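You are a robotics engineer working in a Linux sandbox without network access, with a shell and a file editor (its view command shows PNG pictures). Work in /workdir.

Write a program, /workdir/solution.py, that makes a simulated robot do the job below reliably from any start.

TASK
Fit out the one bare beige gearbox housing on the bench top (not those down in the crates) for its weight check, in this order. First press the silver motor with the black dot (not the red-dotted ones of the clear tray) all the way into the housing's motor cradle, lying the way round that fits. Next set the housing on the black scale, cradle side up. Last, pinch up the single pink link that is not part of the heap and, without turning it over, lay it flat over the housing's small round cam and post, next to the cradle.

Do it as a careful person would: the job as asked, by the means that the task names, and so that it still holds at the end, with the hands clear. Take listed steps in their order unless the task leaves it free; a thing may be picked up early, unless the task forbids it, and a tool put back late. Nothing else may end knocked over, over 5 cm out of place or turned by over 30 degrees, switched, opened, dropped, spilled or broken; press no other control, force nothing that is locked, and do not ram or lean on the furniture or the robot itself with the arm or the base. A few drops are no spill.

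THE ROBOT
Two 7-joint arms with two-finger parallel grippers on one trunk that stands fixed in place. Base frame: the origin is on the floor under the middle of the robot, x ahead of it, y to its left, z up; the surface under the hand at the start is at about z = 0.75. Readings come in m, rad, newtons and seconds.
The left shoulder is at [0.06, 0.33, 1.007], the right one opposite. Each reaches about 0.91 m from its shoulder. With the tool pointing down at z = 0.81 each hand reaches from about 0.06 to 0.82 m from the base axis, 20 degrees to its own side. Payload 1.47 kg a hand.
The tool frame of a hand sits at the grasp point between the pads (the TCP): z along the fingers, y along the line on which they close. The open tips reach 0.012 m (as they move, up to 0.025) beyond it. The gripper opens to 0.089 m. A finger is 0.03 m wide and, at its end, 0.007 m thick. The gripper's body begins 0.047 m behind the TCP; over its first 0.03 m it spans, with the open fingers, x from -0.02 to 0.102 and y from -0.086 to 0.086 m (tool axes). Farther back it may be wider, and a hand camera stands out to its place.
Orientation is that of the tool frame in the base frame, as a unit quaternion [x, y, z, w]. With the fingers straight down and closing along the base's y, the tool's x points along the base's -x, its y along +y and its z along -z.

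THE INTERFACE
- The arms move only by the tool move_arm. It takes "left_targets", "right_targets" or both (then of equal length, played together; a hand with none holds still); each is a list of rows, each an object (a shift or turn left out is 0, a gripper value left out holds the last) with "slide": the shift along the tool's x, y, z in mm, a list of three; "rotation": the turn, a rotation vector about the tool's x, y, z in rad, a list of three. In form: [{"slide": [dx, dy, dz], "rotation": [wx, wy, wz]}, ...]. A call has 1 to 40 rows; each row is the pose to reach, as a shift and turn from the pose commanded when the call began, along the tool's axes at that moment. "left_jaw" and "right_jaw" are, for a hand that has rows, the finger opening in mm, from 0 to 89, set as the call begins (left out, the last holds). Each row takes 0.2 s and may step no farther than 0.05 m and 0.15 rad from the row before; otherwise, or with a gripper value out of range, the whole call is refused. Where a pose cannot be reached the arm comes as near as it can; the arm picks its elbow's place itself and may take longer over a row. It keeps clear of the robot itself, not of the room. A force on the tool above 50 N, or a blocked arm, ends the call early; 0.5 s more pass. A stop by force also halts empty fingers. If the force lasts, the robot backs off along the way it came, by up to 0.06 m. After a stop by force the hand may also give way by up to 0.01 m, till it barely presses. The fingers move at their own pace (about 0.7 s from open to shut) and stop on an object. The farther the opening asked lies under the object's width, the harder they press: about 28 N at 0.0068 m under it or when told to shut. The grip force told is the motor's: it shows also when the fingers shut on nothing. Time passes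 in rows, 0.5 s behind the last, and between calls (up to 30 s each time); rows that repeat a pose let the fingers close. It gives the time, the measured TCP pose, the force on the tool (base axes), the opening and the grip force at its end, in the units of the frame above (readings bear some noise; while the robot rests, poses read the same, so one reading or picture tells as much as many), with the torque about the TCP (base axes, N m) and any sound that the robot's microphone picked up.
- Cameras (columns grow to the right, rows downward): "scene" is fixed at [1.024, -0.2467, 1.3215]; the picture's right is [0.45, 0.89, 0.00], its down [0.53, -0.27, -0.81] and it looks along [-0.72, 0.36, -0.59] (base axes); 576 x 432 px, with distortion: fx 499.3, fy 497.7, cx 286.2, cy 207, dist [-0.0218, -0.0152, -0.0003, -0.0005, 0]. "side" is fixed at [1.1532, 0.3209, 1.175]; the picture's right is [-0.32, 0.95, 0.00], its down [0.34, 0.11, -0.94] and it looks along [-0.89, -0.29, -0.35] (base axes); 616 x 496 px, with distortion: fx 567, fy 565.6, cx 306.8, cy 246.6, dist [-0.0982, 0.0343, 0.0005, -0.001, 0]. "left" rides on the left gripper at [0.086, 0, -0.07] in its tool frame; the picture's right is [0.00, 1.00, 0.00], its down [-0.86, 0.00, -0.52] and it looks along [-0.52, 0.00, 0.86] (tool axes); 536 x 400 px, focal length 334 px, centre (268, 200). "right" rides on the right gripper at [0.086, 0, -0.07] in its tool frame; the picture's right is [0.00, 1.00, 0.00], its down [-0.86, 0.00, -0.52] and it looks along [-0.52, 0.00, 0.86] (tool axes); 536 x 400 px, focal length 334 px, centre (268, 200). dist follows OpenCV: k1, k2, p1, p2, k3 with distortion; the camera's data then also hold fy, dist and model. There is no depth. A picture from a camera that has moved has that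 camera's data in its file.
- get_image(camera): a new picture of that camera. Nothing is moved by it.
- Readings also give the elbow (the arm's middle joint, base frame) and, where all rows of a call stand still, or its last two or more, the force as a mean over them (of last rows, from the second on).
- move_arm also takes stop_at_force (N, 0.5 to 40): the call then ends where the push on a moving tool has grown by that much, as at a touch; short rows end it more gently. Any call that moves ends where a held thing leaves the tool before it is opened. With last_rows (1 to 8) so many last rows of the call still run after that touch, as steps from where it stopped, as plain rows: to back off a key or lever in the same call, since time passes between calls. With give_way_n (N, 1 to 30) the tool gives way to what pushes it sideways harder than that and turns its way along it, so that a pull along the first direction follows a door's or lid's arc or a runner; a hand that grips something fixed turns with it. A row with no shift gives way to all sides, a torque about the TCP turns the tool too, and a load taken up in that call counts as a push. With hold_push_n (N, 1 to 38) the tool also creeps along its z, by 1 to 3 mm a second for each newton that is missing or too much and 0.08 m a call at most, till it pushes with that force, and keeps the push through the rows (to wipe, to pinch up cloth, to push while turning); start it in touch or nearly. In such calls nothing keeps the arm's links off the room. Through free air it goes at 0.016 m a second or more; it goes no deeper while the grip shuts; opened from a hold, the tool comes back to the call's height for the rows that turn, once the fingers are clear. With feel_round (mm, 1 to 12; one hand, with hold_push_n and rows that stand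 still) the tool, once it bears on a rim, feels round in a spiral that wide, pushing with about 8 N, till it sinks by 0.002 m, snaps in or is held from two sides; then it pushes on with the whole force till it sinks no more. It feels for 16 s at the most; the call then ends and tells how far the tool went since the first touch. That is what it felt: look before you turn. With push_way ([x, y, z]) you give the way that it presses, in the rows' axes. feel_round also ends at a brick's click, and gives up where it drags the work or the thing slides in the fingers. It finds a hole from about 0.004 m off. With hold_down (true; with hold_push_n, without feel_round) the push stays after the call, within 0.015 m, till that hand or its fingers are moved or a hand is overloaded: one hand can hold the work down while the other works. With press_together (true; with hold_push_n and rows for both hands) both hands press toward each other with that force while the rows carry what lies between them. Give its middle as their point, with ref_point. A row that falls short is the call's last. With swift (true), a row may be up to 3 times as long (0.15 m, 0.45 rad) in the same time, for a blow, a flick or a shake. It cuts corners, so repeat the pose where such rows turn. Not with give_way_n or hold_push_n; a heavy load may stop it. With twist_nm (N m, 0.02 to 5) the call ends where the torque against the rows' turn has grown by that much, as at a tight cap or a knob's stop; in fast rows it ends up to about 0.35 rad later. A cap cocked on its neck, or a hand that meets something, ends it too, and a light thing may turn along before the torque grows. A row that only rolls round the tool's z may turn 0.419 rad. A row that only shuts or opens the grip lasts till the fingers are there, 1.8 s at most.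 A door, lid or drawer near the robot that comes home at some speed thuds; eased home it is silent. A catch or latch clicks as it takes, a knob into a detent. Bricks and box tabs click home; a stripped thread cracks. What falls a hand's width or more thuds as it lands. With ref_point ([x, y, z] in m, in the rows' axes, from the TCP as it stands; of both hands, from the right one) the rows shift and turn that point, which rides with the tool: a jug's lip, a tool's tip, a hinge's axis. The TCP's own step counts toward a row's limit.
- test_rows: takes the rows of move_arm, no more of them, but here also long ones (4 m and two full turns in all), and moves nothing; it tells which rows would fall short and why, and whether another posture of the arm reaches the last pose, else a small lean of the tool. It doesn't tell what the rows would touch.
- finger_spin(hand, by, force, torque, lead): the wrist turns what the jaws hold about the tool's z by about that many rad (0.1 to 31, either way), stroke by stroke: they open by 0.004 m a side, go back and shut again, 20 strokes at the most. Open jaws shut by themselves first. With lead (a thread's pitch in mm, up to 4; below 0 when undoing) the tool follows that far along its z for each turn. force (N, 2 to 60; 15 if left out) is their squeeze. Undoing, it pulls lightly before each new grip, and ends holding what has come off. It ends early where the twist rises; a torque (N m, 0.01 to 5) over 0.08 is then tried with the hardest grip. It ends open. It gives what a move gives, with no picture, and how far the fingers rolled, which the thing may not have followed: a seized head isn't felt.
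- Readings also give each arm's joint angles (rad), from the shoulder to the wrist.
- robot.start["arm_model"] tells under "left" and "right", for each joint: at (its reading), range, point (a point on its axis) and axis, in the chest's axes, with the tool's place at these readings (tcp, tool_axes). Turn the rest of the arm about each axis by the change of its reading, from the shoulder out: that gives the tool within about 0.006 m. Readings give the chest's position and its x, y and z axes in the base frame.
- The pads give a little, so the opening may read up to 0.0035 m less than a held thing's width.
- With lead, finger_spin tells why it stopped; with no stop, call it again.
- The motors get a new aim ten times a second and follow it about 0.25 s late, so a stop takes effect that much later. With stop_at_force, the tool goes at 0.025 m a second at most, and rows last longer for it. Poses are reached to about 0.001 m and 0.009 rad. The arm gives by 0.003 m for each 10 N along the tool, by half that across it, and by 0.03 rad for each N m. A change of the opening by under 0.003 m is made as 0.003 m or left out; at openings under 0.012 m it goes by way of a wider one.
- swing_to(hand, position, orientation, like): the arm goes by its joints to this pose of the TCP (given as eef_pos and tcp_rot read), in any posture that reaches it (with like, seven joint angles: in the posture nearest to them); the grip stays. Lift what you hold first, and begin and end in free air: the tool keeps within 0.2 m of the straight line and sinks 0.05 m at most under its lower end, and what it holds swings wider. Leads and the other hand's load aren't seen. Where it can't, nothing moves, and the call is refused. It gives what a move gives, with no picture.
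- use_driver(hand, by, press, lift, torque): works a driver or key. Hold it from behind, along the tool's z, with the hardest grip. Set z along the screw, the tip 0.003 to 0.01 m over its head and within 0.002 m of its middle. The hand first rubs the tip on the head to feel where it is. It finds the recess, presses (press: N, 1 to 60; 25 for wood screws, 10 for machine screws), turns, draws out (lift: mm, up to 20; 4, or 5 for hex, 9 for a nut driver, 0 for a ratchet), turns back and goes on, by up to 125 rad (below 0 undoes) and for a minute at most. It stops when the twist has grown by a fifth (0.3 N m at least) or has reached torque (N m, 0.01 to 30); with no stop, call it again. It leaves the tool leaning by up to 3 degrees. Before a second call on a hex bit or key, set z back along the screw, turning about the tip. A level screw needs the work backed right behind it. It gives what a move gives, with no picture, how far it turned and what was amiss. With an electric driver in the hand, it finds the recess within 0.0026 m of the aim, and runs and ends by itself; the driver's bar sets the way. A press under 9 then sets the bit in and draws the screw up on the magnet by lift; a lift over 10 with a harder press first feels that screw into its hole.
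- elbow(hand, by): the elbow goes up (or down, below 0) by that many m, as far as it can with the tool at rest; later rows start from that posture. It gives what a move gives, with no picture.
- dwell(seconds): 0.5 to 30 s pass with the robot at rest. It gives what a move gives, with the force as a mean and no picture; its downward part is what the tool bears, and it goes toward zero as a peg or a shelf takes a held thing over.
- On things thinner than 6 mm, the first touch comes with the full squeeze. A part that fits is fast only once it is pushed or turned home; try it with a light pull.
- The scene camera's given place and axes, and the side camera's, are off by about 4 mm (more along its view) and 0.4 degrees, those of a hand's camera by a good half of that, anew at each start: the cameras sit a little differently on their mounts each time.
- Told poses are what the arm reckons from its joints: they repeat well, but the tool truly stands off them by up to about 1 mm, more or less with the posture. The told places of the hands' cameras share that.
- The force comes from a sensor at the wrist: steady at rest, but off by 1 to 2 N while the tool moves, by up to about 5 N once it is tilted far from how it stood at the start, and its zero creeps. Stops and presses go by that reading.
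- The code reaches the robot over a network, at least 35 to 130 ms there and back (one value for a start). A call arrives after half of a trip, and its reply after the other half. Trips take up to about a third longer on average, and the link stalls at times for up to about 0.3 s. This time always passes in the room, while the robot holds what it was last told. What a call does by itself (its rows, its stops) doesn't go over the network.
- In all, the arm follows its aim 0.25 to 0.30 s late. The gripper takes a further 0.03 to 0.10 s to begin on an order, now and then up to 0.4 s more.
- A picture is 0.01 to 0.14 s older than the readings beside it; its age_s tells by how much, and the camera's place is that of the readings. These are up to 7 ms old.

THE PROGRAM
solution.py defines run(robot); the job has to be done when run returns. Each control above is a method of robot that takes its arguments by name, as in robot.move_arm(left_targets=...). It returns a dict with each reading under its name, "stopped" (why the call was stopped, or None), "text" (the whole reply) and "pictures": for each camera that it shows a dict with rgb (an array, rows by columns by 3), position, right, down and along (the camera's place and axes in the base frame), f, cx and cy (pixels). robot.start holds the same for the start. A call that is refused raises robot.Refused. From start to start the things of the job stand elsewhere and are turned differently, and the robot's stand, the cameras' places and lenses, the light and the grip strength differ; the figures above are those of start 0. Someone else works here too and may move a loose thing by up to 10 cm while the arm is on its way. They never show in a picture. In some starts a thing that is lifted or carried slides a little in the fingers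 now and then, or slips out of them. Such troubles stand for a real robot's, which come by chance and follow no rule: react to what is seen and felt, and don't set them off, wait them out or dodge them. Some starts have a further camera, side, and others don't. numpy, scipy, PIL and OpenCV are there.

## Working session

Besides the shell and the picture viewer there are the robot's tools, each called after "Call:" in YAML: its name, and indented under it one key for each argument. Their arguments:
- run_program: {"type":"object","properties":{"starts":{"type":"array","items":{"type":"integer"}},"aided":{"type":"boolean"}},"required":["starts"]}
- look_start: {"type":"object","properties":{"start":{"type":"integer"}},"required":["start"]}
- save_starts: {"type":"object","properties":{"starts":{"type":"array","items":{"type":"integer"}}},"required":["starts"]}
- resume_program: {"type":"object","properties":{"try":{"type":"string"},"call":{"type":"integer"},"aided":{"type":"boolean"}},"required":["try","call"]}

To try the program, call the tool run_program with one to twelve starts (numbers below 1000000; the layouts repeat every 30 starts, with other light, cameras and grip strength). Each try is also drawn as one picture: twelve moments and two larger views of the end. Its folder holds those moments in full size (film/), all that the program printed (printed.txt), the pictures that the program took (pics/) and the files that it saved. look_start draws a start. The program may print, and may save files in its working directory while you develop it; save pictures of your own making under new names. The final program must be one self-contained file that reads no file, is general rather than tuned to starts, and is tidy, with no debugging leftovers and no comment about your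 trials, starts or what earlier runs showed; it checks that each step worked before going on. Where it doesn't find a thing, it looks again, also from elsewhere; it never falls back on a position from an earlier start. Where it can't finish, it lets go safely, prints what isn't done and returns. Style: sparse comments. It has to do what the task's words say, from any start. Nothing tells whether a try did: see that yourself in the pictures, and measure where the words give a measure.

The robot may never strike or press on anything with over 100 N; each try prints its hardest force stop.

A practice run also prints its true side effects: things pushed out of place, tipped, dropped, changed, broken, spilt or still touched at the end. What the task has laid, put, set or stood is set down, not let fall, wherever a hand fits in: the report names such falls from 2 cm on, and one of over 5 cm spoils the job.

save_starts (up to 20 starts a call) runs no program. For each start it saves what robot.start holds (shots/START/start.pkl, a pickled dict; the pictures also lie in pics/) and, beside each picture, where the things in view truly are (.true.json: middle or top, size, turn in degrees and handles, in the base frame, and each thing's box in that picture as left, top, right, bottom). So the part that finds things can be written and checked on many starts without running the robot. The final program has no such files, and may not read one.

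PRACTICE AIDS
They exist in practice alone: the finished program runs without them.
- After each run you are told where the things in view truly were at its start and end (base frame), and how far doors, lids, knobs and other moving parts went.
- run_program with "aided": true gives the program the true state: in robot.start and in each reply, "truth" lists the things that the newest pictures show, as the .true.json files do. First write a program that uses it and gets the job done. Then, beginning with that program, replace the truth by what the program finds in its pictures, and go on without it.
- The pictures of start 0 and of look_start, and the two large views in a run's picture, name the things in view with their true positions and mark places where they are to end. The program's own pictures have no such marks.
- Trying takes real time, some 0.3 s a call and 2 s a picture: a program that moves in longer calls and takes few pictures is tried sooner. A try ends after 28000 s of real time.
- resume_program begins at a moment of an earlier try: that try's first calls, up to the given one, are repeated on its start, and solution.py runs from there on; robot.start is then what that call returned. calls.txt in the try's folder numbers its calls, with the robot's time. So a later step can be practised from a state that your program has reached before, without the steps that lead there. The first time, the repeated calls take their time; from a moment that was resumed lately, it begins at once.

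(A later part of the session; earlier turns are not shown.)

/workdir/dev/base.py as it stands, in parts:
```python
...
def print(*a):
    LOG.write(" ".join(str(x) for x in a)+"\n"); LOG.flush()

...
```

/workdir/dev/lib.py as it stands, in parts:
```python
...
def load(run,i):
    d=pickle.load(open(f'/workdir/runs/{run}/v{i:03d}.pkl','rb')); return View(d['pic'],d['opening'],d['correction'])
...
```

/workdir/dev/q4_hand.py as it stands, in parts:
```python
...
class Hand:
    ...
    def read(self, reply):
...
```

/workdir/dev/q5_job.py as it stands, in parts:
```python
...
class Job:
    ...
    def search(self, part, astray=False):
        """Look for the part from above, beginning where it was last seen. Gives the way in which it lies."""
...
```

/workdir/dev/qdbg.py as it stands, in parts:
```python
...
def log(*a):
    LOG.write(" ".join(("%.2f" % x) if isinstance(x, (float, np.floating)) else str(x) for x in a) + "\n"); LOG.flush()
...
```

Call:
run_program:
  starts: [129]
  aided: false

```text
start 129: the program ran to its end; ended at 246 s after 172 calls; force stops 0; side effects: none; picture: runs/058_start129/film.png
truly, at the start (base frame, m): bare housing middle [0.388, 0.149, 0.761], turned -54.0 degrees; parts scale pan top [0.577, -0.12, 0.768], turned 90.0 degrees; crank link middle [0.382, -0.077, 0.752], turned -139.0 degrees; cam and post top [0.409, 0.146, 0.765], turned -54.0 degrees; parts scale middle [0.595, -0.12, 0.759], turned 90.0 degrees; reject dish middle [0.54, 0.085, 0.762], turned 90.0 degrees; black-dotted motor middle [0.443, 0.03, 0.757], turned 90.0 degrees; marker pen middle [0.61, 0.08, 0.759], turned 102.0 degrees; parts scale tare button middle [0.681, -0.065, 0.769], slid to -0.0 (shut 0.0, open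 0.002); rubber stamp middle [0.65, -0.27, 0.789], turned -180.0 degrees; toy motor middle [0.725, 0.132, 0.772], turned 92.0 degrees; toy motor middle [0.725, 0.106, 0.772], turned 91.0 degrees; toy motor middle [0.726, 0.082, 0.772], turned 93.0 degrees; toy motor middle [0.767, 0.158, 0.772], turned 91.0 degrees; ink pad middle [0.575, -0.375, 0.758], turned 90.0 degrees; piece counter middle [0.75, -0.035, 0.759], turned 90.0 degrees
truly, at the end (base frame, m): bare housing middle [0.577, -0.119, 0.779], turned -180.0 degrees; parts scale pan top [0.577, -0.12, 0.768], turned 90.0 degrees; crank link middle [0.564, -0.136, 0.785], turned -180.0 degrees; cam and post top [0.563, -0.135, 0.783], turned -180.0 degrees; black-dotted motor middle [0.593, -0.155, 0.777], turned -180.0 degrees; parts scale middle [0.595, -0.12, 0.759], turned 90.0 degrees; parts scale tare button middle [0.681, -0.065, 0.769], slid to -0.0 (shut 0.0, open 0.002); rubber stamp middle [0.65, -0.27, 0.789], turned -180.0 degrees; piece counter middle [0.75, -0.035, 0.759], turned 90.0 degrees; contact arm middle [0.806, -0.15, 0.826], turned to 100.0 degrees (shut -4.0, open 100.0); count key middle [0.768, -0.044, 0.768], slid to -0.0 (shut 0.0, open 0.002); marker pen middle [0.61, 0.08, 0.759], turned 102.0 degrees; zero key middle [0.768, -0.02, 0.768], slid to -0.0 (shut 0.0, open 0.002); reject dish middle [0.54, 0.085, 0.762], turned 90.0 degrees; toy motor middle [0.727, 0.057, 0.772], turned 92.0 degrees; toy motor middle [0.726, 0.082, 0.772], turned 93.0 degrees
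truly, parts that move: parts scale tare button slides from 0 (shut) to 2 (open) mm: -0 at the start, -0 to -0 on the way, -0 at the end; contact arm turns from -4 (shut) to 100 (open) degrees: 100 at the start, 100 to 100 on the way, 100 at the end; count key slides from 0 (shut) to 2 (open) mm: -0 at the start, -0 to -0 on the way, -0 at the end; zero key slides from 0 (shut) to 2 (open) mm: -0 at the start, -0 to -0 on the way, -0 at the end
Trying again: the housing shifted in the fingers
```

```bash
cd /workdir; cat > solution.py <<'E'
def run(robot):
    print(robot.start["text"][:900])
    robot.get_image(camera="scene")
E
cd runs; python - <<'E'
import glob,re
for f in sorted(glob.glob('0[345]*/log.txt')):
    L=open(f).read().splitlines()
    for i,l in enumerate(L):
        if l.startswith('step') and re.search(r'force|blocked',l) and not re.search('touch|grown',l): print(f,i,l[:190])
E
```

```text
030_start13/log.txt 38 step right [334.8  30.  774.6] -154 jaw None 35.60 0.10 -0.40 stopped in row 5 (right hand): the force on the tool changed by as much as was asked; the 
030_start13/log.txt 47 step right [481.2 -71.9 792.8] 19 jaw None 29.20 24.30 -0.20 stopped in row 5 (right hand): the force on the tool changed by as much as was asked; the 
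030_start13/log.txt 61 step right [466.3 -58.9 777.4] -46 jaw None 0.00 22.70 -0.10 stopped in row 22 (right hand): the force on the tool changed by as much as was asked; the
030_start13/log.txt 76 step right [448.  -39.  774.5] -43 jaw None 35.60 0.20 0.30 stopped in row 4 (right hand): the force on the tool changed by as much as was asked; the 
030_start13/log.txt 82 step right [483.9 -72.4 792.9] -16 jaw None 29.20 27.70 -0.30 stopped in row 5 (right hand): the force on the tool changed by as much as was asked; the 
030_start13/log.txt 97 step right [465.3 -58.5 777.1] -37 jaw None 0.00 22.80 0.10 stopped in row 22 (right hand): the force on the tool changed by as much as was asked; the
030_start13/log.txt 113 step right [456.  -51.8 774.4] 35 jaw None 36.00 0.10 -0.40 stopped in row 4 (right hand): the force on the tool changed by as much as was asked; the 
030_start13/log.txt 131 step right [453.8 -62.6 777.8] -15 jaw None 0.00 21.70 0.30 stopped in row 21 (right hand): the force on the tool changed by as much as was asked; the
030_start13/log.txt 146 step right [453.7 -62.8 774.4] -47 jaw None 35.60 0.10 -0.40 stopped in row 4 (right hand): the force on the tool changed by as much as was asked; the 
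030_start13/log.txt 152 step right [483.  -72.1 792.8] -19 jaw None 29.20 23.30 0.00 stopped in row 5 (right hand): the force on the tool changed by as much as was asked; the 
030_start13/log.txt 172 step right [441.1 -57.3 775.1] -2 jaw None 29.20 27.70 0.40 stopped in row 17 (right hand): the force on the tool changed by as much as was asked; the
030_start13/log.txt 191 step right [454.8 -57.9 775.1] -2 jaw None 29.20 27.90 -0.30 stopped in row 18 (right hand): the force on the tool changed by as much as was asked; the
030_start13/log.txt 210 step right [455.2 -57.8 775.7] 0 jaw None 29.20 27.60 0.10 stopped in row 18 (right hand): the force on the tool changed by as much as was asked; the
030_start13/log.txt 229 step right [454.  -57.1 775.2] 0 jaw None 29.20 28.30 0.00 stopped in row 18 (right hand): the force on the tool changed by as much as was asked; the
030_start13/log.txt 249 step right [448.6 -58.8 774.2] -162 jaw None 35.60 0.00 -0.20 stopped in row 4 (right hand): the force on the tool changed by as much as was asked; the 
030_start13/log.txt 275 step right [448.2 -57.6 774.4] -163 jaw None 36.40 0.10 0.10 stopped in row 4 (right hand): the force on the tool changed by as much as was asked; the 
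030_start13/log.txt 301 step right [448.4 -55.7 774.3] -166 jaw None 35.60 0.00 0.50 stopped in row 4 (right hand): the force on the tool changed by as much as was asked; the 
030_start13/log.txt 322 step right [470.5 -49.8 792.4] -76 jaw None 35.60 0.10 1.00 stopped in row 2 (right hand): the force on the tool changed by as much as was asked; the 
030_start13/log.txt 329 step right [466.2 -43.7 776.7] 124 jaw None 0.00 21.90 0.90 stopped in row 21 (right hand): the force on the tool changed by as much as was asked; the
030_start13/log.txt 346 step right [466.5 -35.7 792.2] 112 jaw None 35.60 0.10 0.90 stopped in row 3 (right hand): the force on the tool changed by as much as was asked; the 
030_start13/log.txt 352 step right [458.9 -37.3 777.6] 5 jaw None 0.00 23.20 2.80 stopped in row 22 (right hand): the force on the tool changed by as much as was asked; the
030_start13/log.txt 370 step right [452.4 -37.  774.4] 112 jaw None 35.60 0.00 -0.10 stopped in row 4 (right hand): the force on the tool changed by as much as was asked; the 
030_start13/log.txt 377 step right [481.3 -69.4 792.7] 19 jaw None 29.20 24.60 0.40 stopped in row 5 (right hand): the force on the tool changed by as much as was asked; the 
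030_start13/log.txt 393 step right [466.  -85.8 774.5] 0 jaw None 35.60 0.10 0.10 stopped in row 4 (right hand): the force on the tool changed by as much as was asked; the 
030_start13/log.txt 413 step right [467.5 -81.2 777.3] 26 jaw None 0.00 22.70 0.50 stopped in row 22 (right hand): the force on the tool changed by as much as was asked; the
030_start13/log.txt 428 step right [448.8 -89.7 774.5] 0 jaw None 35.60 0.00 0.20 stopped in row 4 (right hand): the force on the tool changed by as much as was asked; the 
030_start13/log.txt 449 step right [459.2 -74.8 777.5] -1 jaw None 0.00 22.70 0.10 stopped in row 22 (right hand): the force on the tool changed by as much as was asked; the
030_start13/log.txt 464 step right [447.3 -73.3 774.5] 53 jaw None 35.60 0.10 0.30 stopped in row 5 (right hand): the force on the tool changed by as much as was asked; the 
030_start13/log.txt 484 step right [463.2 -66.1 777.3] -2 jaw None 0.00 22.60 0.30 stopped in row 22 (right hand): the force on the tool changed by as much as was asked; the
030_start13/log.txt 499 step right [434.7 -61.3 774.7] -21 jaw None 35.60 0.10 -0.20 stopped in row 4 (right hand): the force on the tool changed by as much as was asked; the 
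030_start13/log.txt 506 step right [480.8 -70.2 792.8] 70 jaw None 29.20 27.30 -0.20 stopped in row 5 (right hand): the force on the tool changed by as much as was asked; the 
030_start13/log.txt 521 step right [460.2 -92.5 777.1] 68 jaw None 0.00 23.10 0.70 stopped in row 22 (right hand): the force on the tool changed by as much as was asked; the
030_start13/log.txt 537 step right [ 456.  -101.4  774.5] -32 jaw None 35.60 0.00 -0.30 stopped in row 3 (right hand): the force on the tool changed by as much as was asked; the 
031_start15/log.txt 136 step left [363.3 117.5 789.1] -118 jaw None 36.50 25.10 -0.10 stopped in row 2 (left hand): the force on the tool changed by as much as was asked; the c
031_start15/log.txt 153 step left [360.7 116.4 793.5] -117 jaw None 7.70 0.20 0.30 stopped in row 9 (left hand): the force on the tool changed by as much as was asked; the c
031_start15/log.txt 190 step right [ 630.2 -111.7  794.4] 90 jaw None 52.10 24.90 0.20 stopped in row 12 (right hand): the force on the tool changed by as much as was asked; the
031_start15/log.txt 211 step right [ 386.4 -106.6  774.5] 86 jaw None 36.00 0.00 0.40 stopped in row 4 (right hand): the force on the tool changed by as much as was asked; the 
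031_start15/log.txt 243 step right [ 582.6 -134.4  794.9] -17 jaw None 0.00 19.60 0.10 stopped in row 22 (right hand): the force on the tool changed by as much as was asked; the
031_start15/log.txt 267 step right [ 557.7 -123.9  792.3] -25 jaw None 35.50 0.10 0.50 stopped in row 4 (right hand): the force on the tool changed by as much as was asked; the 
031_start15/log.txt 742 step right [ 612.2 -133.6  808. ] -71 jaw None 29.30 25.60 0.50 stopped in row 4 (right hand): the force on the tool changed by as much as was asked; the 
031_start17/log.txt 111 step left [367.5  97.1 798.2] 44 jaw None 0.00 22.90 0.30 stopped in row 16 (left hand): the force on the tool changed by as much as was asked; the 
031_start17/log.txt 178 step left [378.7 122.8 794.9] -42 jaw None 28.80 0.00 0.70 stopped in row 17 (left hand): the force on the tool changed by as much as was asked; the 
031_start17/log.txt 221 step left [404.4 133.6 797.9] 45 jaw None 0.00 21.30 0.40 stopped in row 16 (left hand): the force on the tool changed by as much as was asked; the 
031_start17/log.txt 251 step left [419.5 148.1 786.8] 46 jaw None 47.70 0.20 0.80 stopped in row 3 (left hand): the force on the tool changed by as much as was asked; the c
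031_start17/log.txt 255 step left [422.2 150.2 797.5] 60 jaw None 0.00 20.90 0.60 stopped in row 20 (left hand): the force on the tool changed by as much as was asked; the 
031_start17/log.txt 290 step left [447.  189.2 786.8] 48 jaw None 48.00 0.10 0.50 stopped in row 3 (left hand): the force on the tool changed by as much as was asked; the c
031_start17/log.txt 294 step left [452.  190.9 797.8] 42 jaw None 0.00 20.80 0.80 stopped in row 20 (left hand): the force on the tool changed by as much as was asked; the 
031_start17/log.txt 356 step left [516.2 269.7 791.8] 51 jaw None 28.50 2.50 -0.20 stopped in row 19 (left hand): the force on the tool changed by as much as was asked; the 
031_start17/log.txt 386 step left [510.9 271.4 787.1] 47 jaw None 48.00 0.90 1.00 stopped in row 3 (left hand): the force on the tool changed by as much as was asked; the c
031_start17/log.txt 390 step left [515.7 272.8 798. ] 43 jaw None 0.00 22.70 0.60 stopped in row 19 (left hand): the force on the tool changed by as much as was asked; the 
031_start17/log.txt 456 step left [592.8 350.1 791.5] 52 jaw None 28.20 11.60 0.40 stopped in row 19 (left hand): the force on the tool changed by as much as was asked; the 
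031_start17/log.txt 490 step left [586.7 350.4 787.3] 46 jaw None 48.00 0.60 0.80 stopped in row 3 (left hand): the force on the tool changed by as much as was asked; the c
031_start17/log.txt 494 step left [590.3 352.4 797.9] 54 jaw None 0.00 20.90 0.20 stopped in row 19 (left hand): the force on the tool changed by as much as was asked; the 
031_start17/log.txt 525 step left [627.1 399.6 799.3] 50 jaw None 7.70 0.00 0.70 stopped in row 5 (left hand): the force on the tool changed by as much as was asked; the c
031_start17/log.txt 542 step left [628.2 401.3 798.7] 49 jaw None 7.70 0.10 0.40 stopped in row 5 (left hand): the force on the tool changed by as much as was asked; the c
031_start17/log.txt 563 step left [630.5 395.3 787.3] 47 jaw None 47.70 0.00 0.90 stopped in row 3 (left hand): the force on the tool changed by as much as was asked; the c
031_start17/log.txt 567 step left [634.6 398.1 797.8] 42 jaw None 0.00 22.50 0.40 stopped in row 19 (left hand): the force on the tool changed by as much as was asked; the 
031_start17/log.txt 641 step left [665.7 446.9 795. ] -36 jaw None 28.50 0.00 0.70 stopped in row 17 (left hand): the force on the tool changed by as much as was asked; the 
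031_start17/log.txt 678 step left [698.8 375.2 781.5] 55 jaw None 36.80 23.40 0.30 stopped in row 25 (left hand): the force on the tool changed by as much as was asked; the 
031_start17/log.txt 692 step left [701.7 372.3 789.5] -40 jaw None 0.00 20.40 0.70 stopped in row 23 (left hand): the force on the tool changed by as much as was asked; the 
031_start17/log.txt 706 step left [704.9 370.5 789.3] -36 jaw None 0.00 19.30 0.70 stopped in row 23 (left hand): the force on the tool changed by as much as was asked; the 
031_start17/log.txt 872 step left [681.7 439.2 793.1] 50 jaw None 7.70 0.00 0.80 stopped in row 9 (left hand): the force on the tool changed by as much as was asked; the c
031_start17/log.txt 894 step left [639.2 456.6 781.3] -40 jaw None 67.50 0.00 0.50 stopped in row 3 (left hand): the force on the tool changed by as much as was asked; the c
031_start17/log.txt 900 step left [637.7 453.8 787. ] 41 jaw None 0.00 22.40 0.50 stopped in row 23 (left hand): the force on the tool changed by as much as was asked; the 
031_start17/log.txt 938 step left [382.7 204.9 776.1] -40 jaw None 51.80 22.70 0.70 stopped in row 29 (left hand): the force on the tool changed by as much as was asked; the 
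031_start17/log.txt 963 step right [ 577.9 -113.7  794.7] 90 jaw None 51.80 23.90 0.00 stopped in row 11 (right hand): the force on the tool changed by as much as was asked; the
031_start17/log.txt 984 step right [360.7 -44.2 774.3] 52 jaw None 35.80 0.10 -0.50 stopped in row 4 (right hand): the force on the tool changed by as much as was asked; the 
031_start17/log.txt 1009 step right [ 463.6 -109.5  777.1] -26 jaw None 0.00 22.80 0.10 stopped in row 22 (right hand): the force on the tool changed by as much as was asked; the
031_start17/log.txt 1022 step right [ 463.5 -108.1  777.1] -27 jaw None 0.00 22.80 0.10 stopped in row 22 (right hand): the force on the tool changed by as much as was asked; the
031_start17/log.txt 1037 step right [443.2 -97.7 774.3] -30 jaw None 35.50 0.10 0.00 stopped in row 4 (right hand): the force on the tool changed by as much as was asked; the 
031_start17/log.txt 1043 step right [ 483.3 -121.4  792.7] -18 jaw None 29.10 24.10 0.20 stopped in row 5 (right hand): the force on the tool changed by as much as was asked; the 
031_start17/log.txt 1067 step right [ 460.5 -112.3  774.4] 21 jaw None 35.80 0.10 -0.20 stopped in row 4 (right hand): the force on the tool changed by as much as was asked; the 
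031_start17/log.txt 1252 step right [ 558.6 -136.2  807.8] -70 jaw None 29.10 26.30 0.20 stopped in row 4 (right hand): the force on the tool changed by as much as was asked; the 
031_start18/log.txt 78 step left [312.5  98.3 784. ] -34 jaw None 18.80 17.60 0.50 stopped in row 23 (left hand): the force on the tool changed by as much as was asked; the 
031_start18/log.txt 272 step left [334.6 150.4 788.6] 40 jaw None 36.40 20.20 0.40 stopped in row 2 (left hand): the force on the tool changed by as much as was asked; the c
031_start18/log.txt 289 step left [331.6 150.5 793.2] 40 jaw None 7.60 0.00 1.00 stopped in row 9 (left hand): the force on the tool changed by as much as was asked; the c
031_start18/log.txt 319 step right [437.4  61.4 786.3] -15 jaw None 51.90 19.10 0.00 stopped in row 3 (right hand): the force on the tool changed by as much as was asked; the 
031_start18/log.txt 355 step right [ 630.  -110.1  793.8] 90 jaw None 51.90 19.50 0.70 stopped in row 11 (right hand): the force on the tool changed by as much as was asked; the
031_start18/log.txt 376 step right [446.7 -89.6 774.3] 98 jaw None 36.40 0.10 0.00 stopped in row 4 (right hand): the force on the tool changed by as much as was asked; the 
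031_start18/log.txt 407 step right [ 498.  -104.4  774.2] 22 jaw None 36.00 0.00 0.00 stopped in row 3 (right hand): the force on the tool changed by as much as was asked; the 
031_start18/log.txt 429 step right [ 513.9 -110.7  777.3] -16 jaw None 0.00 18.50 0.70 stopped in row 22 (right hand): the force on the tool changed by as much as was asked; the
031_start18/log.txt 442 step right [ 511.9 -106.2  777.5] -51 jaw None 0.00 18.30 0.30 stopped in row 22 (right hand): the force on the tool changed by as much as was asked; the
031_start18/log.txt 457 step right [499.8 -88.7 774.4] 0 jaw None 36.40 0.00 0.20 stopped in row 3 (right hand): the force on the tool changed by as much as was asked; the 
031_start18/log.txt 463 step right [ 533.8 -121.8  792.6] -16 jaw None 29.30 18.70 0.10 stopped in row 5 (right hand): the force on the tool changed by as much as was asked; the 
031_start18/log.txt 477 step right [ 516.5 -109.6  776.7] 4 jaw None 0.00 17.30 0.50 stopped in row 22 (right hand): the force on the tool changed by as much as was asked; the
031_start18/log.txt 501 step right [ 498.  -109.5  774.4] 18 jaw None 36.00 0.10 0.20 stopped in row 4 (right hand): the force on the tool changed by as much as was asked; the 
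< truncated lines 87-589 >
... 0.89  0.48 -0.01  1.95  0.01  0.71  0
056_start112/log.txt 190 step right [ 579.6 -161.5  794.6] 90 jaw None 52.00 23.10 0.70 stopped in row 12 (right hand): the force on the tool changed by as much as was asked; the [ 0.2   0.5   0.15  1.89 -0.19  0.79
056_start112/log.txt 217 step right [ 402.7 -112.   774.4] 45 jaw None 36.00 0.00 0.50 stopped in row 4 (right hand): the force on the tool changed by as much as was asked; the  [ 0.23  0.18  0.32  2.48 -0.13  0.49 
056_start112/log.txt 227 step right [ 450.8 -163.1  775. ] 69 jaw None 29.20 22.80 0.60 stopped in row 6 (right hand): the force on the tool changed by as much as was asked; the  [ 0.08  0.23  0.31  2.41 -0.14  0.52
056_start112/log.txt 245 step right [ 451.  -162.4  774.4] 68 jaw None 36.40 0.10 0.80 stopped in row 4 (right hand): the force on the tool changed by as much as was asked; the  [ 0.09  0.23  0.31  2.41 -0.15  0.52 
056_start112/log.txt 365 step right [ 561.9 -184.4  807.8] 109 jaw None 29.20 24.30 0.20 stopped in row 4 (right hand): the force on the tool changed by as much as was asked; the  [-0.06  0.41  0.36  2.03 -0.21  0.7
056_start113/log.txt 105 step left [306.1 158.6 788.7] -13 jaw None 36.30 22.80 -0.60 stopped in row 2 (left hand): the force on the tool changed by as much as was asked; the c [ 0.5  -0.18  0.11  2.85  0.05  0.47  
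056_start113/log.txt 122 step left [308.5 154.1 792.2] -14 jaw None 7.40 0.00 0.40 stopped in row 9 (left hand): the force on the tool changed by as much as was asked; the c [ 0.49 -0.18  0.13  2.83  0.05  0.5   0.3
056_start113/log.txt 162 step right [ 579.8 -162.1  794.9] 91 jaw None 51.90 20.10 1.00 stopped in row 12 (right hand): the force on the tool changed by as much as was asked; the [-0.2   0.56  0.56  1.9  -0.4   0.79
056_start113/log.txt 189 step right [ 338.  -104.3  774.8] 32 jaw None 35.90 0.20 0.00 stopped in row 3 (right hand): the force on the tool changed by as much as was asked; the  [-0.56  0.12  1.2   2.65 -0.26  0.46 
056_start113/log.txt 208 step right [ 513.8 -185.5  793.7] -71 jaw None 29.30 22.30 0.00 stopped in row 20 (right hand): the force on the tool changed by as much as was asked; the [-0.27  0.36  0.58  2.2  -0.32  0.6
056_start113/log.txt 227 step right [ 513.5 -183.3  792.8] -71 jaw None 35.10 0.10 -0.40 stopped in row 5 (right hand): the force on the tool changed by as much as was asked; the  [-0.25  0.36  0.56  2.2  -0.31  0.6
056_start113/log.txt 449 step right [ 562.4 -185.   808.6] -69 jaw None 29.30 21.80 0.40 stopped in row 4 (right hand): the force on the tool changed by as much as was asked; the  [-0.25  0.46  0.55  2.01 -0.31  0.7
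056_start114/log.txt 116 step left [249.5  96.4 788.8] -152 jaw None 36.40 23.20 0.40 stopped in row 2 (left hand): the force on the tool changed by as much as was asked; the c [ 0.25 -0.23  0.71  2.84  0.29  0.49 -
056_start114/log.txt 133 step left [247.7  98.3 793.3] 27 jaw None 7.60 0.00 0.60 stopped in row 8 (left hand): the force on the tool changed by as much as was asked; the c [-0.32 -0.7   1.36  2.78  1.02  0.84  0.64
056_start114/log.txt 173 step right [ 579.2 -114.1  795.4] -90 jaw None 52.00 24.80 0.50 stopped in row 11 (right hand): the force on the tool changed by as much as was asked; the [ 0.71  0.55 -0.35  1.85  0.25  0.7
056_start114/log.txt 200 step right [ 435.7 -106.6  775.1] 54 jaw None 36.00 0.00 0.40 stopped in row 4 (right hand): the force on the tool changed by as much as was asked; the  [ 0.63  0.24 -0.09  2.38  0.04  0.52 
056_start114/log.txt 303 step right [ 561.4 -135.8  808.1] -71 jaw None 29.20 23.80 0.20 stopped in row 3 (right hand): the force on the tool changed by as much as was asked; the  [ 0.78  0.47 -0.44  1.95  0.27  0.7
056_start115/log.txt 128 step left [436.  228.1 788.8] 3 jaw None 36.40 24.60 0.80 stopped in row 3 (left hand): the force on the tool changed by as much as was asked; the c [-1.68 -0.21  1.98  2.54  0.41  0.55  0. 
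056_start115/log.txt 145 step left [434.  230.4 793.1] 3 jaw None 7.60 0.10 0.20 stopped in row 9 (left hand): the force on the tool changed by as much as was asked; the c [-1.58 -0.23  1.88  2.53  0.42  0.58 -0.01]
056_start115/log.txt 186 step left [580.  -60.1 796.7] -90 jaw None 52.00 23.80 0.60 stopped in row 12 (left hand): the force on the tool changed by as much as was asked; the  [-1.92 -0.98  2.24  1.43  0.96  1.09 -1
056_start115/log.txt 219 step right [411.6  32.7 775. ] -36 jaw None 35.50 0.00 0.60 stopped in row 4 (right hand): the force on the tool changed by as much as was asked; the  [ 0.24  0.49  0.58  2.08 -0.43  0.68  1
056_start115/log.txt 387 step right [562.1 -83.1 808.2] -71 jaw None 29.30 22.20 0.60 stopped in row 3 (right hand): the force on the tool changed by as much as was asked; the  [ 0.1   0.53  0.41  1.85 -0.28  0.82  
056_start116/log.txt 105 step left [411.  188.1 788.2] 30 jaw None 36.40 20.40 0.60 stopped in row 2 (left hand): the force on the tool changed by as much as was asked; the c [ 0.87  0.07 -0.48  2.58  0.08  0.51  0.
056_start116/log.txt 122 step left [413.6 186.3 792.6] 31 jaw None 7.60 0.10 0.60 stopped in row 9 (left hand): the force on the tool changed by as much as was asked; the c [ 0.81  0.05 -0.41  2.57  0.04  0.52  0.9 
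056_start116/log.txt 149 step left [378.1 205.2 775.7] -60 jaw None 52.00 19.30 -0.30 stopped in row 9 (left hand): the force on the tool changed by as much as was asked; the c [ 1.04 -0.01 -0.67  2.71 -0.01  0.43 -
056_start116/log.txt 208 step right [ 581.2 -112.7  794. ] 90 jaw None 52.00 19.00 0.40 stopped in row 12 (right hand): the force on the tool changed by as much as was asked; the [ 0.56  0.55 -0.18  1.82  0.14  0.79
056_start116/log.txt 235 step right [ 340.7 -101.8  774.6] 67 jaw None 36.00 0.00 0.60 stopped in row 4 (right hand): the force on the tool changed by as much as was asked; the  [ 0.79  0.05 -0.1   2.64  0.02  0.44 
056_start116/log.txt 245 step right [374.5 -90.2 775.4] 46 jaw None 29.20 19.40 0.70 stopped in row 6 (right hand): the force on the tool changed by as much as was asked; the  [ 0.77  0.14 -0.11  2.53  0.03  0.47 -0
056_start116/log.txt 273 step right [443.  -22.1 774.9] 63 jaw None 35.60 0.10 0.20 stopped in row 3 (right hand): the force on the tool changed by as much as was asked; the  [ 0.69  0.38 -0.01  2.16  0.    0.61 -0.
056_start116/log.txt 491 step right [ 563.2 -134.2  808.4] -70 jaw None 29.20 19.30 0.80 stopped in row 3 (right hand): the force on the tool changed by as much as was asked; the  [ 0.77  0.49 -0.43  1.92  0.24  0.8
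056_start117/log.txt 52 step left [399.5 150.6 782.4] -101 jaw None 36.30 22.90 0.20 stopped in row 4 (left hand): the force on the tool changed by as much as was asked; the c [ 1.06  0.1  -0.56  2.56  0.12  0.5  -
056_start117/log.txt 113 step left [359.  236.4 788.6] -111 jaw None 36.30 23.20 0.60 stopped in row 2 (left hand): the force on the tool changed by as much as was asked; the c [ 0.97 -0.18 -0.72  2.8  -0.23  0.49 -
056_start117/log.txt 130 step left [356.8 234.9 793.2] 69 jaw None 7.70 0.10 0.10 stopped in row 9 (left hand): the force on the tool changed by as much as was asked; the c [ 0.42 -0.16 -0.12  2.81 -0.04  0.5   1.55
056_start117/log.txt 157 step left [409.6 191.8 776.3] -21 jaw None 51.90 23.10 0.00 stopped in row 8 (left hand): the force on the tool changed by as much as was asked; the c [ 0.71  0.09 -0.32  2.59  0.06  0.47 -0
056_start117/log.txt 182 step right [630.8 -62.  795. ] 90 jaw None 51.90 24.20 0.60 stopped in row 12 (right hand): the force on the tool changed by as much as was asked; the [-0.1   0.91  0.76  1.45 -0.67  1.06 -0
056_start117/log.txt 209 step right [452.1 -22.9 774.8] -17 jaw None 36.10 0.00 0.30 stopped in row 3 (right hand): the force on the tool changed by as much as was asked; the  [-1.47 -0.77  2.06  2.07  0.91  0.89  0
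056_start117/log.txt 225 step right [566.  -85.1 793. ] 108 jaw None 29.30 23.40 0.10 stopped in row 19 (right hand): the force on the tool changed by as much as was asked; the [-2.08 -0.66  2.44  1.82  0.56  0.86 -
056_start117/log.txt 243 step right [564.9 -83.8 792.8] 108 jaw None 35.60 0.00 0.30 stopped in row 5 (right hand): the force on the tool changed by as much as was asked; the  [ 0.19  0.55  0.29  1.84 -0.22  0.78 -1
056_start117/log.txt 300 step right [614.1 -84.4 808.9] 109 jaw None 29.30 22.20 0.50 stopped in row 3 (right hand): the force on the tool changed by as much as was asked; the  [ 0.16  0.67  0.31  1.59 -0.19  0.93 -
056_start118/log.txt 90 step left [365.4 330.6 788.9] 4 jaw None 36.50 22.70 1.00 stopped in row 3 (left hand): the force on the tool changed by as much as was asked; the c [-0.91 -0.27  0.99  2.81  0.5   0.54 -0.3
056_start118/log.txt 107 step left [363.7 332.8 792.8] 4 jaw None 7.60 0.10 0.70 stopped in row 9 (left hand): the force on the tool changed by as much as was asked; the c [-0.91 -0.31  1.    2.81  0.5   0.55 -0.3 ]
056_start118/log.txt 135 step left [384.3 190.3 775.6] -86 jaw None 52.10 24.00 0.40 stopped in row 9 (left hand): the force on the tool changed by as much as was asked; the c [-0.42  0.04  0.82  2.68 -0.06  0.44 -1
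056_start118/log.txt 153 step right [416.5 133.3 786.3] 59 jaw None 52.10 23.80 1.00 stopped in row 3 (right hand): the force on the tool changed by as much as was asked; the  [ 0.68  0.63  0.27  1.74 -0.21  0.81  0
056_start118/log.txt 192 step right [630.9 -62.8 793.8] -90 jaw None 52.10 23.20 0.30 stopped in row 12 (right hand): the force on the tool changed by as much as was asked; the [ 0.45  0.73 -0.02  1.5   0.01  0.91  
056_start118/log.txt 219 step right [468.3  -7.8 774.6] -35 jaw None 35.90 0.10 0.60 stopped in row 3 (right hand): the force on the tool changed by as much as was asked; the  [ 0.1   0.54  0.59  2.02 -0.46  0.71  1
056_start118/log.txt 252 step right [491.8 -66.9 774.4] -51 jaw None 35.50 0.20 0.90 stopped in row 3 (right hand): the force on the tool changed by as much as was asked; the  [ 0.16  0.45  0.39  2.09 -0.28  0.65  1
056_start118/log.txt 497 step right [613.4 -84.4 808. ] -70 jaw None 29.30 23.50 0.30 stopped in row 3 (right hand): the force on the tool changed by as much as was asked; the  [ 0.17  0.67  0.3   1.6  -0.21  0.92  
056_start119/log.txt 101 step left [328.  133.  788.7] -13 jaw None 36.30 20.50 0.40 stopped in row 2 (left hand): the force on the tool changed by as much as was asked; the c [ 0.18 -0.09  0.47  2.74  0.09  0.48  0
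056_start119/log.txt 118 step left [326.8 136.8 793.1] -12 jaw None 7.60 0.10 0.60 stopped in row 9 (left hand): the force on the tool changed by as much as was asked; the c [ 0.18 -0.12  0.47  2.75  0.1   0.5   0.3
056_start119/log.txt 148 step right [372.1  40.2 786.1] 37 jaw None 52.10 20.30 0.20 stopped in row 5 (right hand): the force on the tool changed by as much as was asked; the  [ 1.09  0.34 -0.22  2.19  0.13  0.62  0
056_start119/log.txt 187 step right [ 580.  -113.4  794. ] -90 jaw None 52.10 20.00 0.40 stopped in row 11 (right hand): the force on the tool changed by as much as was asked; the [ 0.83  0.59 -0.49  1.83  0.38  0.8
056_start119/log.txt 214 step right [393.5 -40.6 774.7] 30 jaw None 35.90 0.10 0.60 stopped in row 4 (right hand): the force on the tool changed by as much as was asked; the  [ 0.79  0.26 -0.07  2.36  0.03  0.53  0.
056_start119/log.txt 342 step right [ 562.6 -137.1  808.4] 108 jaw None 29.20 22.30 0.50 stopped in row 4 (right hand): the force on the tool changed by as much as was asked; the  [ 0.29  0.44  0.07  1.94  0.    0.7
056_start120/log.txt 202 step left [386.7 325.8 793.3] 81 jaw None 7.60 0.10 0.90 stopped in row 9 (left hand): the force on the tool changed by as much as was asked; the c [-0.72 -0.15  0.77  2.75  0.22  0.51  1.27
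056_start120/log.txt 243 step left [579.9 -62.7 793.9] 90 jaw None 52.00 22.30 0.70 stopped in row 13 (left hand): the force on the tool changed by as much as was asked; the  [ 0.42  0.84  0.32  1.36 -0.29  0.99  2.
056_start120/log.txt 271 step right [360.   55.9 775.2] 135 jaw None 36.00 0.20 0.60 stopped in row 4 (right hand): the force on the tool changed by as much as was asked; the  [ 0.1   0.55  0.83  2.14 -0.62  0.71 -1
056_start120/log.txt 429 step right [562.5 -85.3 808.3] 109 jaw None 29.10 22.70 0.30 stopped in row 4 (right hand): the force on the tool changed by as much as was asked; the  [-0.14  0.6   0.67  1.85 -0.48  0.85 -
056_start121/log.txt 92 step left [329.7 210.  789. ] -119 jaw None 36.50 24.20 0.70 stopped in row 2 (left hand): the force on the tool changed by as much as was asked; the c [ 0.28 -0.19  0.15  2.85  0.05  0.5  -
056_start121/log.txt 109 step left [327.2 210.2 793.2] 61 jaw None 7.60 0.10 1.20 stopped in row 9 (left hand): the force on the tool changed by as much as was asked; the c [-0.27 -0.29  0.77  2.85  0.4   0.54  1.21
056_start121/log.txt 136 step left [372.9 191.5 776.7] -28 jaw None 52.10 24.20 0.10 stopped in row 9 (left hand): the force on the tool changed by as much as was asked; the c [ 0.02 -0.01  0.4   2.7   0.01  0.45 -0
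056_start121/log.txt 161 step right [ 579.5 -112.6  794.2] 90 jaw None 52.10 23.30 0.30 stopped in row 12 (right hand): the force on the tool changed by as much as was asked; the [-0.37  0.78  0.91  1.8  -0.74  0.95
056_start121/log.txt 188 step right [ 413.9 -107.2  774.2] 52 jaw None 35.90 0.00 0.50 stopped in row 4 (right hand): the force on the tool changed by as much as was asked; the  [-1.37 -0.54  1.97  2.39  0.81  0.7  
056_start121/log.txt 291 step right [ 561.2 -135.2  807.6] -71 jaw None 29.20 22.90 0.60 stopped in row 3 (right hand): the force on the tool changed by as much as was asked; the  [-1.72 -1.01  1.85  1.88  1.07  1.1
058_start129/log.txt 90 step left [408.6 183.1 788.8] -54 jaw None 36.50 22.30 0.80 stopped in row 3 (left hand): the force on the tool changed by as much as was asked; the c [-0.03  0.07  0.42  2.56 -0.05  0.54 -0
058_start129/log.txt 107 step left [410.1 186.9 792.9] -54 jaw None 7.60 0.10 1.10 stopped in row 8 (left hand): the force on the tool changed by as much as was asked; the c [ 0.01  0.04  0.37  2.58 -0.03  0.53 -0.5
058_start129/log.txt 143 step right [529.8 -74.4 801.6] -59 jaw None 52.10 21.90 0.50 stopped in row 4 (right hand): the force on the tool changed by as much as was asked; the  [ 0.19  0.46  0.34  1.97 -0.23  0.75  
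058_start129/log.txt 168 step right [ 579.8 -113.1  794.6] 90 jaw None 52.10 20.90 0.30 stopped in row 11 (right hand): the force on the tool changed by as much as was asked; the [ 0.13  0.55  0.29  1.84 -0.21  0.78
058_start129/log.txt 195 step right [379.6 -77.1 774.7] -31 jaw None 35.90 0.20 0.60 stopped in row 4 (right hand): the force on the tool changed by as much as was asked; the  [-0.14  0.25  0.78  2.47 -0.35  0.53  1
058_start129/log.txt 285 step right [ 562.4 -134.5  808. ] -70 jaw None 29.30 24.20 0.40 stopped in row 4 (right hand): the force on the tool changed by as much as was asked; the  [-0.11  0.49  0.52  1.94 -0.32  0.7
```

Call:
resume_program:
  try: "057_start129"
  call: 55

```text
start 129: the program ran to its end; ended at 100 s after 1 calls; force stops 0; side effects: suspect motor is still touched; picture: runs/059_start129/film.png
truly, at the start (base frame, m): bare housing middle [0.388, 0.149, 0.761], turned -54.0 degrees; parts scale pan top [0.577, -0.12, 0.768], turned 90.0 degrees; crank link middle [0.382, -0.077, 0.752], turned -139.0 degrees; cam and post top [0.409, 0.146, 0.765], turned -54.0 degrees; parts scale middle [0.595, -0.12, 0.759], turned 90.0 degrees; reject dish middle [0.54, 0.085, 0.762], turned 90.0 degrees; black-dotted motor middle [0.443, 0.03, 0.757], turned 90.0 degrees; marker pen middle [0.61, 0.08, 0.759], turned 102.0 degrees; parts scale tare button middle [0.681, -0.065, 0.769], slid to -0.0 (shut 0.0, open 0.002); rubber stamp middle [0.65, -0.27, 0.789], turned -180.0 degrees; toy motor middle [0.725, 0.132, 0.772], turned 92.0 degrees; toy motor middle [0.725, 0.106, 0.772], turned 91.0 degrees; toy motor middle [0.726, 0.082, 0.772], turned 93.0 degrees; toy motor middle [0.767, 0.158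, 0.772], turned 91.0 degrees; ink pad middle [0.575, -0.375, 0.758], turned 90.0 degrees; piece counter middle [0.75, -0.035, 0.759], turned 90.0 degrees
truly, at the end (base frame, m): bare housing middle [0.401, 0.08, 0.761], turned -57.0 degrees; parts scale pan top [0.577, -0.12, 0.768], turned 90.0 degrees; crank link middle [0.382, -0.077, 0.752], turned -139.0 degrees; cam and post top [0.422, 0.076, 0.765], turned -57.0 degrees; black-dotted motor middle [0.46, 0.018, 0.757], turned 18.0 degrees; reject dish middle [0.54, 0.085, 0.762], turned 90.0 degrees; marker pen middle [0.61, 0.08, 0.759], turned 102.0 degrees; parts scale middle [0.595, -0.12, 0.759], turned 90.0 degrees; parts scale tare button middle [0.681, -0.065, 0.769], slid to -0.0 (shut 0.0, open 0.002); toy motor middle [0.727, 0.057, 0.772], turned 92.0 degrees; toy motor middle [0.726, 0.082, 0.772], turned 93.0 degrees; toy motor middle [0.725, 0.106, 0.772], turned 91.0 degrees; toy motor middle [0.725, 0.132, 0.772], turned 92.0 degrees; piece counter middle [0.75, -0.035, 0.759], turned 90.0 degrees; zero key middle [0.768, -0.02, 0.768], slid to -0.0 (shut 0.0, open 0.002); toy motor middle [0.77, 0.058, 0.772], turned 92.0 degrees
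truly, parts that move: parts scale tare button slides from 0 (shut) to 2 (open) mm: -0 at the start, -0 to -0 on the way, -0 at the end; contact arm turns from -4 (shut) to 100 (open) degrees: 100 at the start, 100 to 100 on the way, 100 at the end; count key slides from 0 (shut) to 2 (open) mm: -0 at the start, -0 to -0 on the way, -0 at the end; zero key slides from 0 (shut) to 2 (open) mm: -0 at the start, -0 to -0 on the way, -0 at the end
t: 99.5
left_eef_pos: [0.4624, 0.0126, 0.7894]
left_tcp_rot: [0.803, -0.596, -0.001, -0.001]
left_wrist_force: [-0.1, 2.2, 5.9]
left_torque: [0.01, 0.07, 0.01]
left_opening: 0.0
left_grip_force: 20.1
left_joint angles: [0.49, 0.408, 0.183, 2.066, -0.119, 0.675, -0.524]
left_elbow: [0.2, 0.244, 1.2551]
right_eef_pos: [0.331, -0.4311, 0.9516]
right_tcp_rot: [1.0, 0.0, 0.003, 0.002]
right_wrist_force: [0.0, 0.1, 0.2]
right_torque: [-0.01, -0.01, 0.0]
right_opening: 0.0887
right_grip_force: 0.1
right_joint angles: [-0.161, -0.642, -0.173, 2.642, -0.115, 1.131, -0.251]
right_elbow: [-0.0738, -0.3172, 1.273]
left joints allow a turn about the tool's z of: [3.142, -4.363]
chest position: [-0.0001, 0.0002, 1.0069]
chest axes: [[1.0, 0.0, 0.0001], [0.0, 1.0, 0.0], [-0.0001, 0.0, 1.0]]
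```

Call:
resume_program:
  try: "057_start129"
  call: 146

```text
start 129: the program ran to its end; ended at 224 s after 1 calls; force stops 0; side effects: stock housing is still touched; picture: runs/060_start129/film.png
truly, at the start (base frame, m): bare housing middle [0.388, 0.149, 0.761], turned -54.0 degrees; parts scale pan top [0.577, -0.12, 0.768], turned 90.0 degrees; crank link middle [0.382, -0.077, 0.752], turned -139.0 degrees; cam and post top [0.409, 0.146, 0.765], turned -54.0 degrees; parts scale middle [0.595, -0.12, 0.759], turned 90.0 degrees; reject dish middle [0.54, 0.085, 0.762], turned 90.0 degrees; black-dotted motor middle [0.443, 0.03, 0.757], turned 90.0 degrees; marker pen middle [0.61, 0.08, 0.759], turned 102.0 degrees; parts scale tare button middle [0.681, -0.065, 0.769], slid to -0.0 (shut 0.0, open 0.002); rubber stamp middle [0.65, -0.27, 0.789], turned -180.0 degrees; toy motor middle [0.725, 0.132, 0.772], turned 92.0 degrees; toy motor middle [0.725, 0.106, 0.772], turned 91.0 degrees; toy motor middle [0.726, 0.082, 0.772], turned 93.0 degrees; toy motor middle [0.767, 0.158, 0.772], turned 91.0 degrees; ink pad middle [0.575, -0.375, 0.758], turned 90.0 degrees; piece counter middle [0.75, -0.035, 0.759], turned 90.0 degrees
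truly, at the end (base frame, m): bare housing middle [0.403, 0.079, 0.761], turned -55.0 degrees; parts scale pan top [0.577, -0.12, 0.768], turned 90.0 degrees; crank link middle [0.382, -0.077, 0.752], turned -139.0 degrees; cam and post top [0.424, 0.076, 0.765], turned -55.0 degrees; reject dish middle [0.544, 0.085, 0.762], turned 95.0 degrees; black-dotted motor middle [0.489, 0.03, 0.757], turned -83.0 degrees; marker pen middle [0.61, 0.08, 0.759], turned 102.0 degrees; toy motor middle [0.725, 0.132, 0.772], turned 92.0 degrees; toy motor middle [0.725, 0.106, 0.772], turned 91.0 degrees; toy motor middle [0.726, 0.082, 0.772], turned 93.0 degrees; toy motor middle [0.727, 0.057, 0.772], turned 92.0 degrees; parts scale middle [0.595, -0.12, 0.759], turned 90.0 degrees; parts scale tare button middle [0.681, -0.065, 0.769], slid to -0.0 (shut 0.0, open 0.002); toy motor middle [0.767, 0.158, 0.772], turned 91.0 degrees; toy motor middle [0.768, 0.133, 0.772], turned 92.0 degrees; toy motor middle [0.768, 0.108, 0.772], turned 91.0 degrees
truly, parts that move: parts scale tare button slides from 0 (shut) to 2 (open) mm: -0 at the start, -0 to -0 on the way, -0 at the end; zero key slides from 0 (shut) to 2 (open) mm: -0 at the start, -0 to -0 on the way, -0 at the end
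t: 223.6
left_eef_pos: [0.4387, 0.1515, 0.7749]
left_tcp_rot: [0.784, -0.621, 0.001, -0.001]
left_wrist_force: [-11.4, 6.0, 32.1]
left_mean force: [-6.89, 3.77, 19.45]
left_torque: [0.1, 0.38, -0.06]
left_opening: 0.0051
left_grip_force: 6.9
left_joint angles: [0.225, 0.204, 0.208, 2.438, -0.091, 0.504, -0.831]
left_elbow: [0.165, 0.2948, 1.2829]
right_eef_pos: [0.3305, -0.4311, 0.9518]
right_tcp_rot: [1.0, 0.0, 0.003, 0.001]
right_wrist_force: [-0.2, 0.3, 0.3]
right_mean force: [-0.15, 0.28, 0.3]
right_torque: [-0.05, -0.04, -0.01]
right_opening: 0.0887
right_grip_force: 0.0
right_joint angles: [-0.161, -0.642, -0.173, 2.642, -0.115, 1.131, -0.251]
right_elbow: [-0.0742, -0.318, 1.2732]
left joints allow a turn about the tool's z of: [2.967, -4.712]
chest position: [-0.0006, 0.0, 1.0072]
chest axes: [[1.0, 0.0, 0.0007], [0.0, 1.0, 0.0], [-0.0007, 0.0, 1.0]]
```

```bash
cd /workdir/runs; python - <<'E'
import glob,re,collections
c=collections.Counter()
for f in sorted(glob.glob('0[345]*/log.txt')):
    for l in open(f):
        m=re.search(r'stopped.*?(?= \[)',l)
        if l.startswith('step') and m: c[re.sub(r'\d+|left|right','',m.group(0))[:75]]+=1
for k,v in c.most_common(12): print(v,k)
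E
```

```text
507 stopped in row  ( hand): the force on the tool changed by as much as was as
36 stopped in row  ( hand): the held thing  the tool; the commanded pose is no
5 stopped in row  ( hand): the arm was blocked (forearm on something outside)
4 stopped in row  ( hand): the arm was blocked (hand on something outside); t
```

```bash
cd /workdir/runs; python - <<'E'
import glob,re
for d in sorted(glob.glob('056_*'))+['058_start129']:
    C=[l.split() for l in open(d+'/calls.txt')]
    T=[0]+[float(c[1]) for c in C]
    D=[T[i+1]-T[i] for i,c in enumerate(C) if c[3]=='move_arm']
    S=[l for l in open(d+'/log.txt') if l.startswith('step')]
    if len(S)!=len(D): print(d,'mismatch',len(S),len(D)); continue
    out=[]
    for i,l in enumerate(S):
        m=re.search(r'jaw \S+ (\S+) (\S+) (\S+)',l)
        if float(m.group(3))>15: out.append((round(D[i-1],1),round(D[i],1),round(D[i+1],1),m.group(1),m.group(3)))
    print(d,out)
E
ls 057_start129/film; ls 057_start129/pics | head -100 | tr '\n' ' '
```

```text
056_start110 [(2.4, 1.8, 1.4, '8.00', '31.70')]
056_start111 [(2.4, 1.9, 1.5, '8.40', '32.00')]
056_start112 [(2.4, 1.8, 1.2, '8.00', '31.10')]
056_start113 [(2.4, 1.9, 1.2, '7.40', '31.10')]
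056_start114 [(2.2, 1.8, 1.2, '8.00', '31.80')]
056_start115 [(2.3, 1.8, 1.5, '7.60', '32.20')]
056_start116 [(2.4, 1.8, 1.4, '8.00', '32.50')]
056_start117 [(2.3, 2.3, 1.4, '8.40', '27.70')]
056_start118 [(2.4, 1.8, 1.3, '8.00', '30.30')]
056_start119 [(2.3, 1.7, 1.4, '8.40', '32.10')]
056_start120 [(2.3, 1.8, 1.4, '8.40', '31.30')]
056_start121 [(2.4, 1.9, 1.3, '8.40', '31.90')]
058_start129 [(2.3, 1.8, 1.5, '8.00', '31.80')]
00_0s.png
01_20s.png
02_43s.png
03_65s.png
04_83s.png
05_105s.png
06_134s.png
07_161s.png
08_191s.png
09_226s.png
10_284s.png
11_330s.png
000_left.json 000_left.png 000_right.json 000_right.png 000_scene.json 000_scene.png 000_side.json 000_side.png 008_right.json 008_right.png 010_right.json 010_right.png 014_right.json 014_right.png 020_left.json 020_left.png 023_left.json 023_left.png 026_left.json 026_left.png 031_left.json 031_left.png 035_left.json 035_left.png 039_left.json 039_left.png 043_right.json 043_right.png 048_left.json 048_left.png 052_left.json 052_left.png 055_left.json 055_left.png 057_left.json 057_left.png 063_left.json 063_left.png 076_left.json 076_left.png 081_left.json 081_left.png 085_left.json 085_left.png 089_left.json 089_left.png 091_left.json 091_left.png 097_left.json 097_left.png 109_left.json 109_left.png 114_left.json 114_left.png 119_left.json 119_left.png 122_left.json 122_left.png 124_left.json 124_left.png 130_left.json 130_left.png 134_left.json 134_left.png 139_left.json 139_left.png 142_left.json 142_left.png 145_left.json 145_left.png 146_left.json 146_left.png 148_left.json 148_left.png 150_left.json 150_left.png 152_left.json 152_left.png 154_left.json 154_left.png 156_left.json 156_left.png 158_left.json 158_left.png 166_left.json 166_left.png 171_left.json 171_left.png 180_left.json 180_left.png 184_right.json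 184_right.png 188_right.json 188_right.png 191_right.json 191_right.png 193_right.json 193_right.png 196_right.json 196_right.png 
```

```bash
cd /workdir/runs/057_start129/pics; python - <<'E'
import cv2,numpy as np,json,glob
names=['055_left','057_left','063_left','076_left','081_left','085_left','089_left','091_left','097_left','109_left','114_left','119_left','122_left','124_left','130_left','134_left','158_left','166_left','171_left','180_left']
T=[]
for n in names:
    im=cv2.resize(cv2.imread(n+'.png'),(375,280),interpolation=cv2.INTER_AREA)
    j=json.load(open(n+'.json'))
    cv2.putText(im,n+' '+str(np.round(np.array(j['position'])*1000).astype(int)),(4,14),0,0.45,(0,255,255),1); T.append(im)
cv2.imwrite('/workdir/dev/m129.png',np.vstack([np.hstack(T[i:i+5]) for i in range(0,20,5)]))
print(j.keys())
E
```

```text
dict_keys(['position', 'right', 'down', 'along', 'f', 'cx', 'cy', 'age_s'])
```

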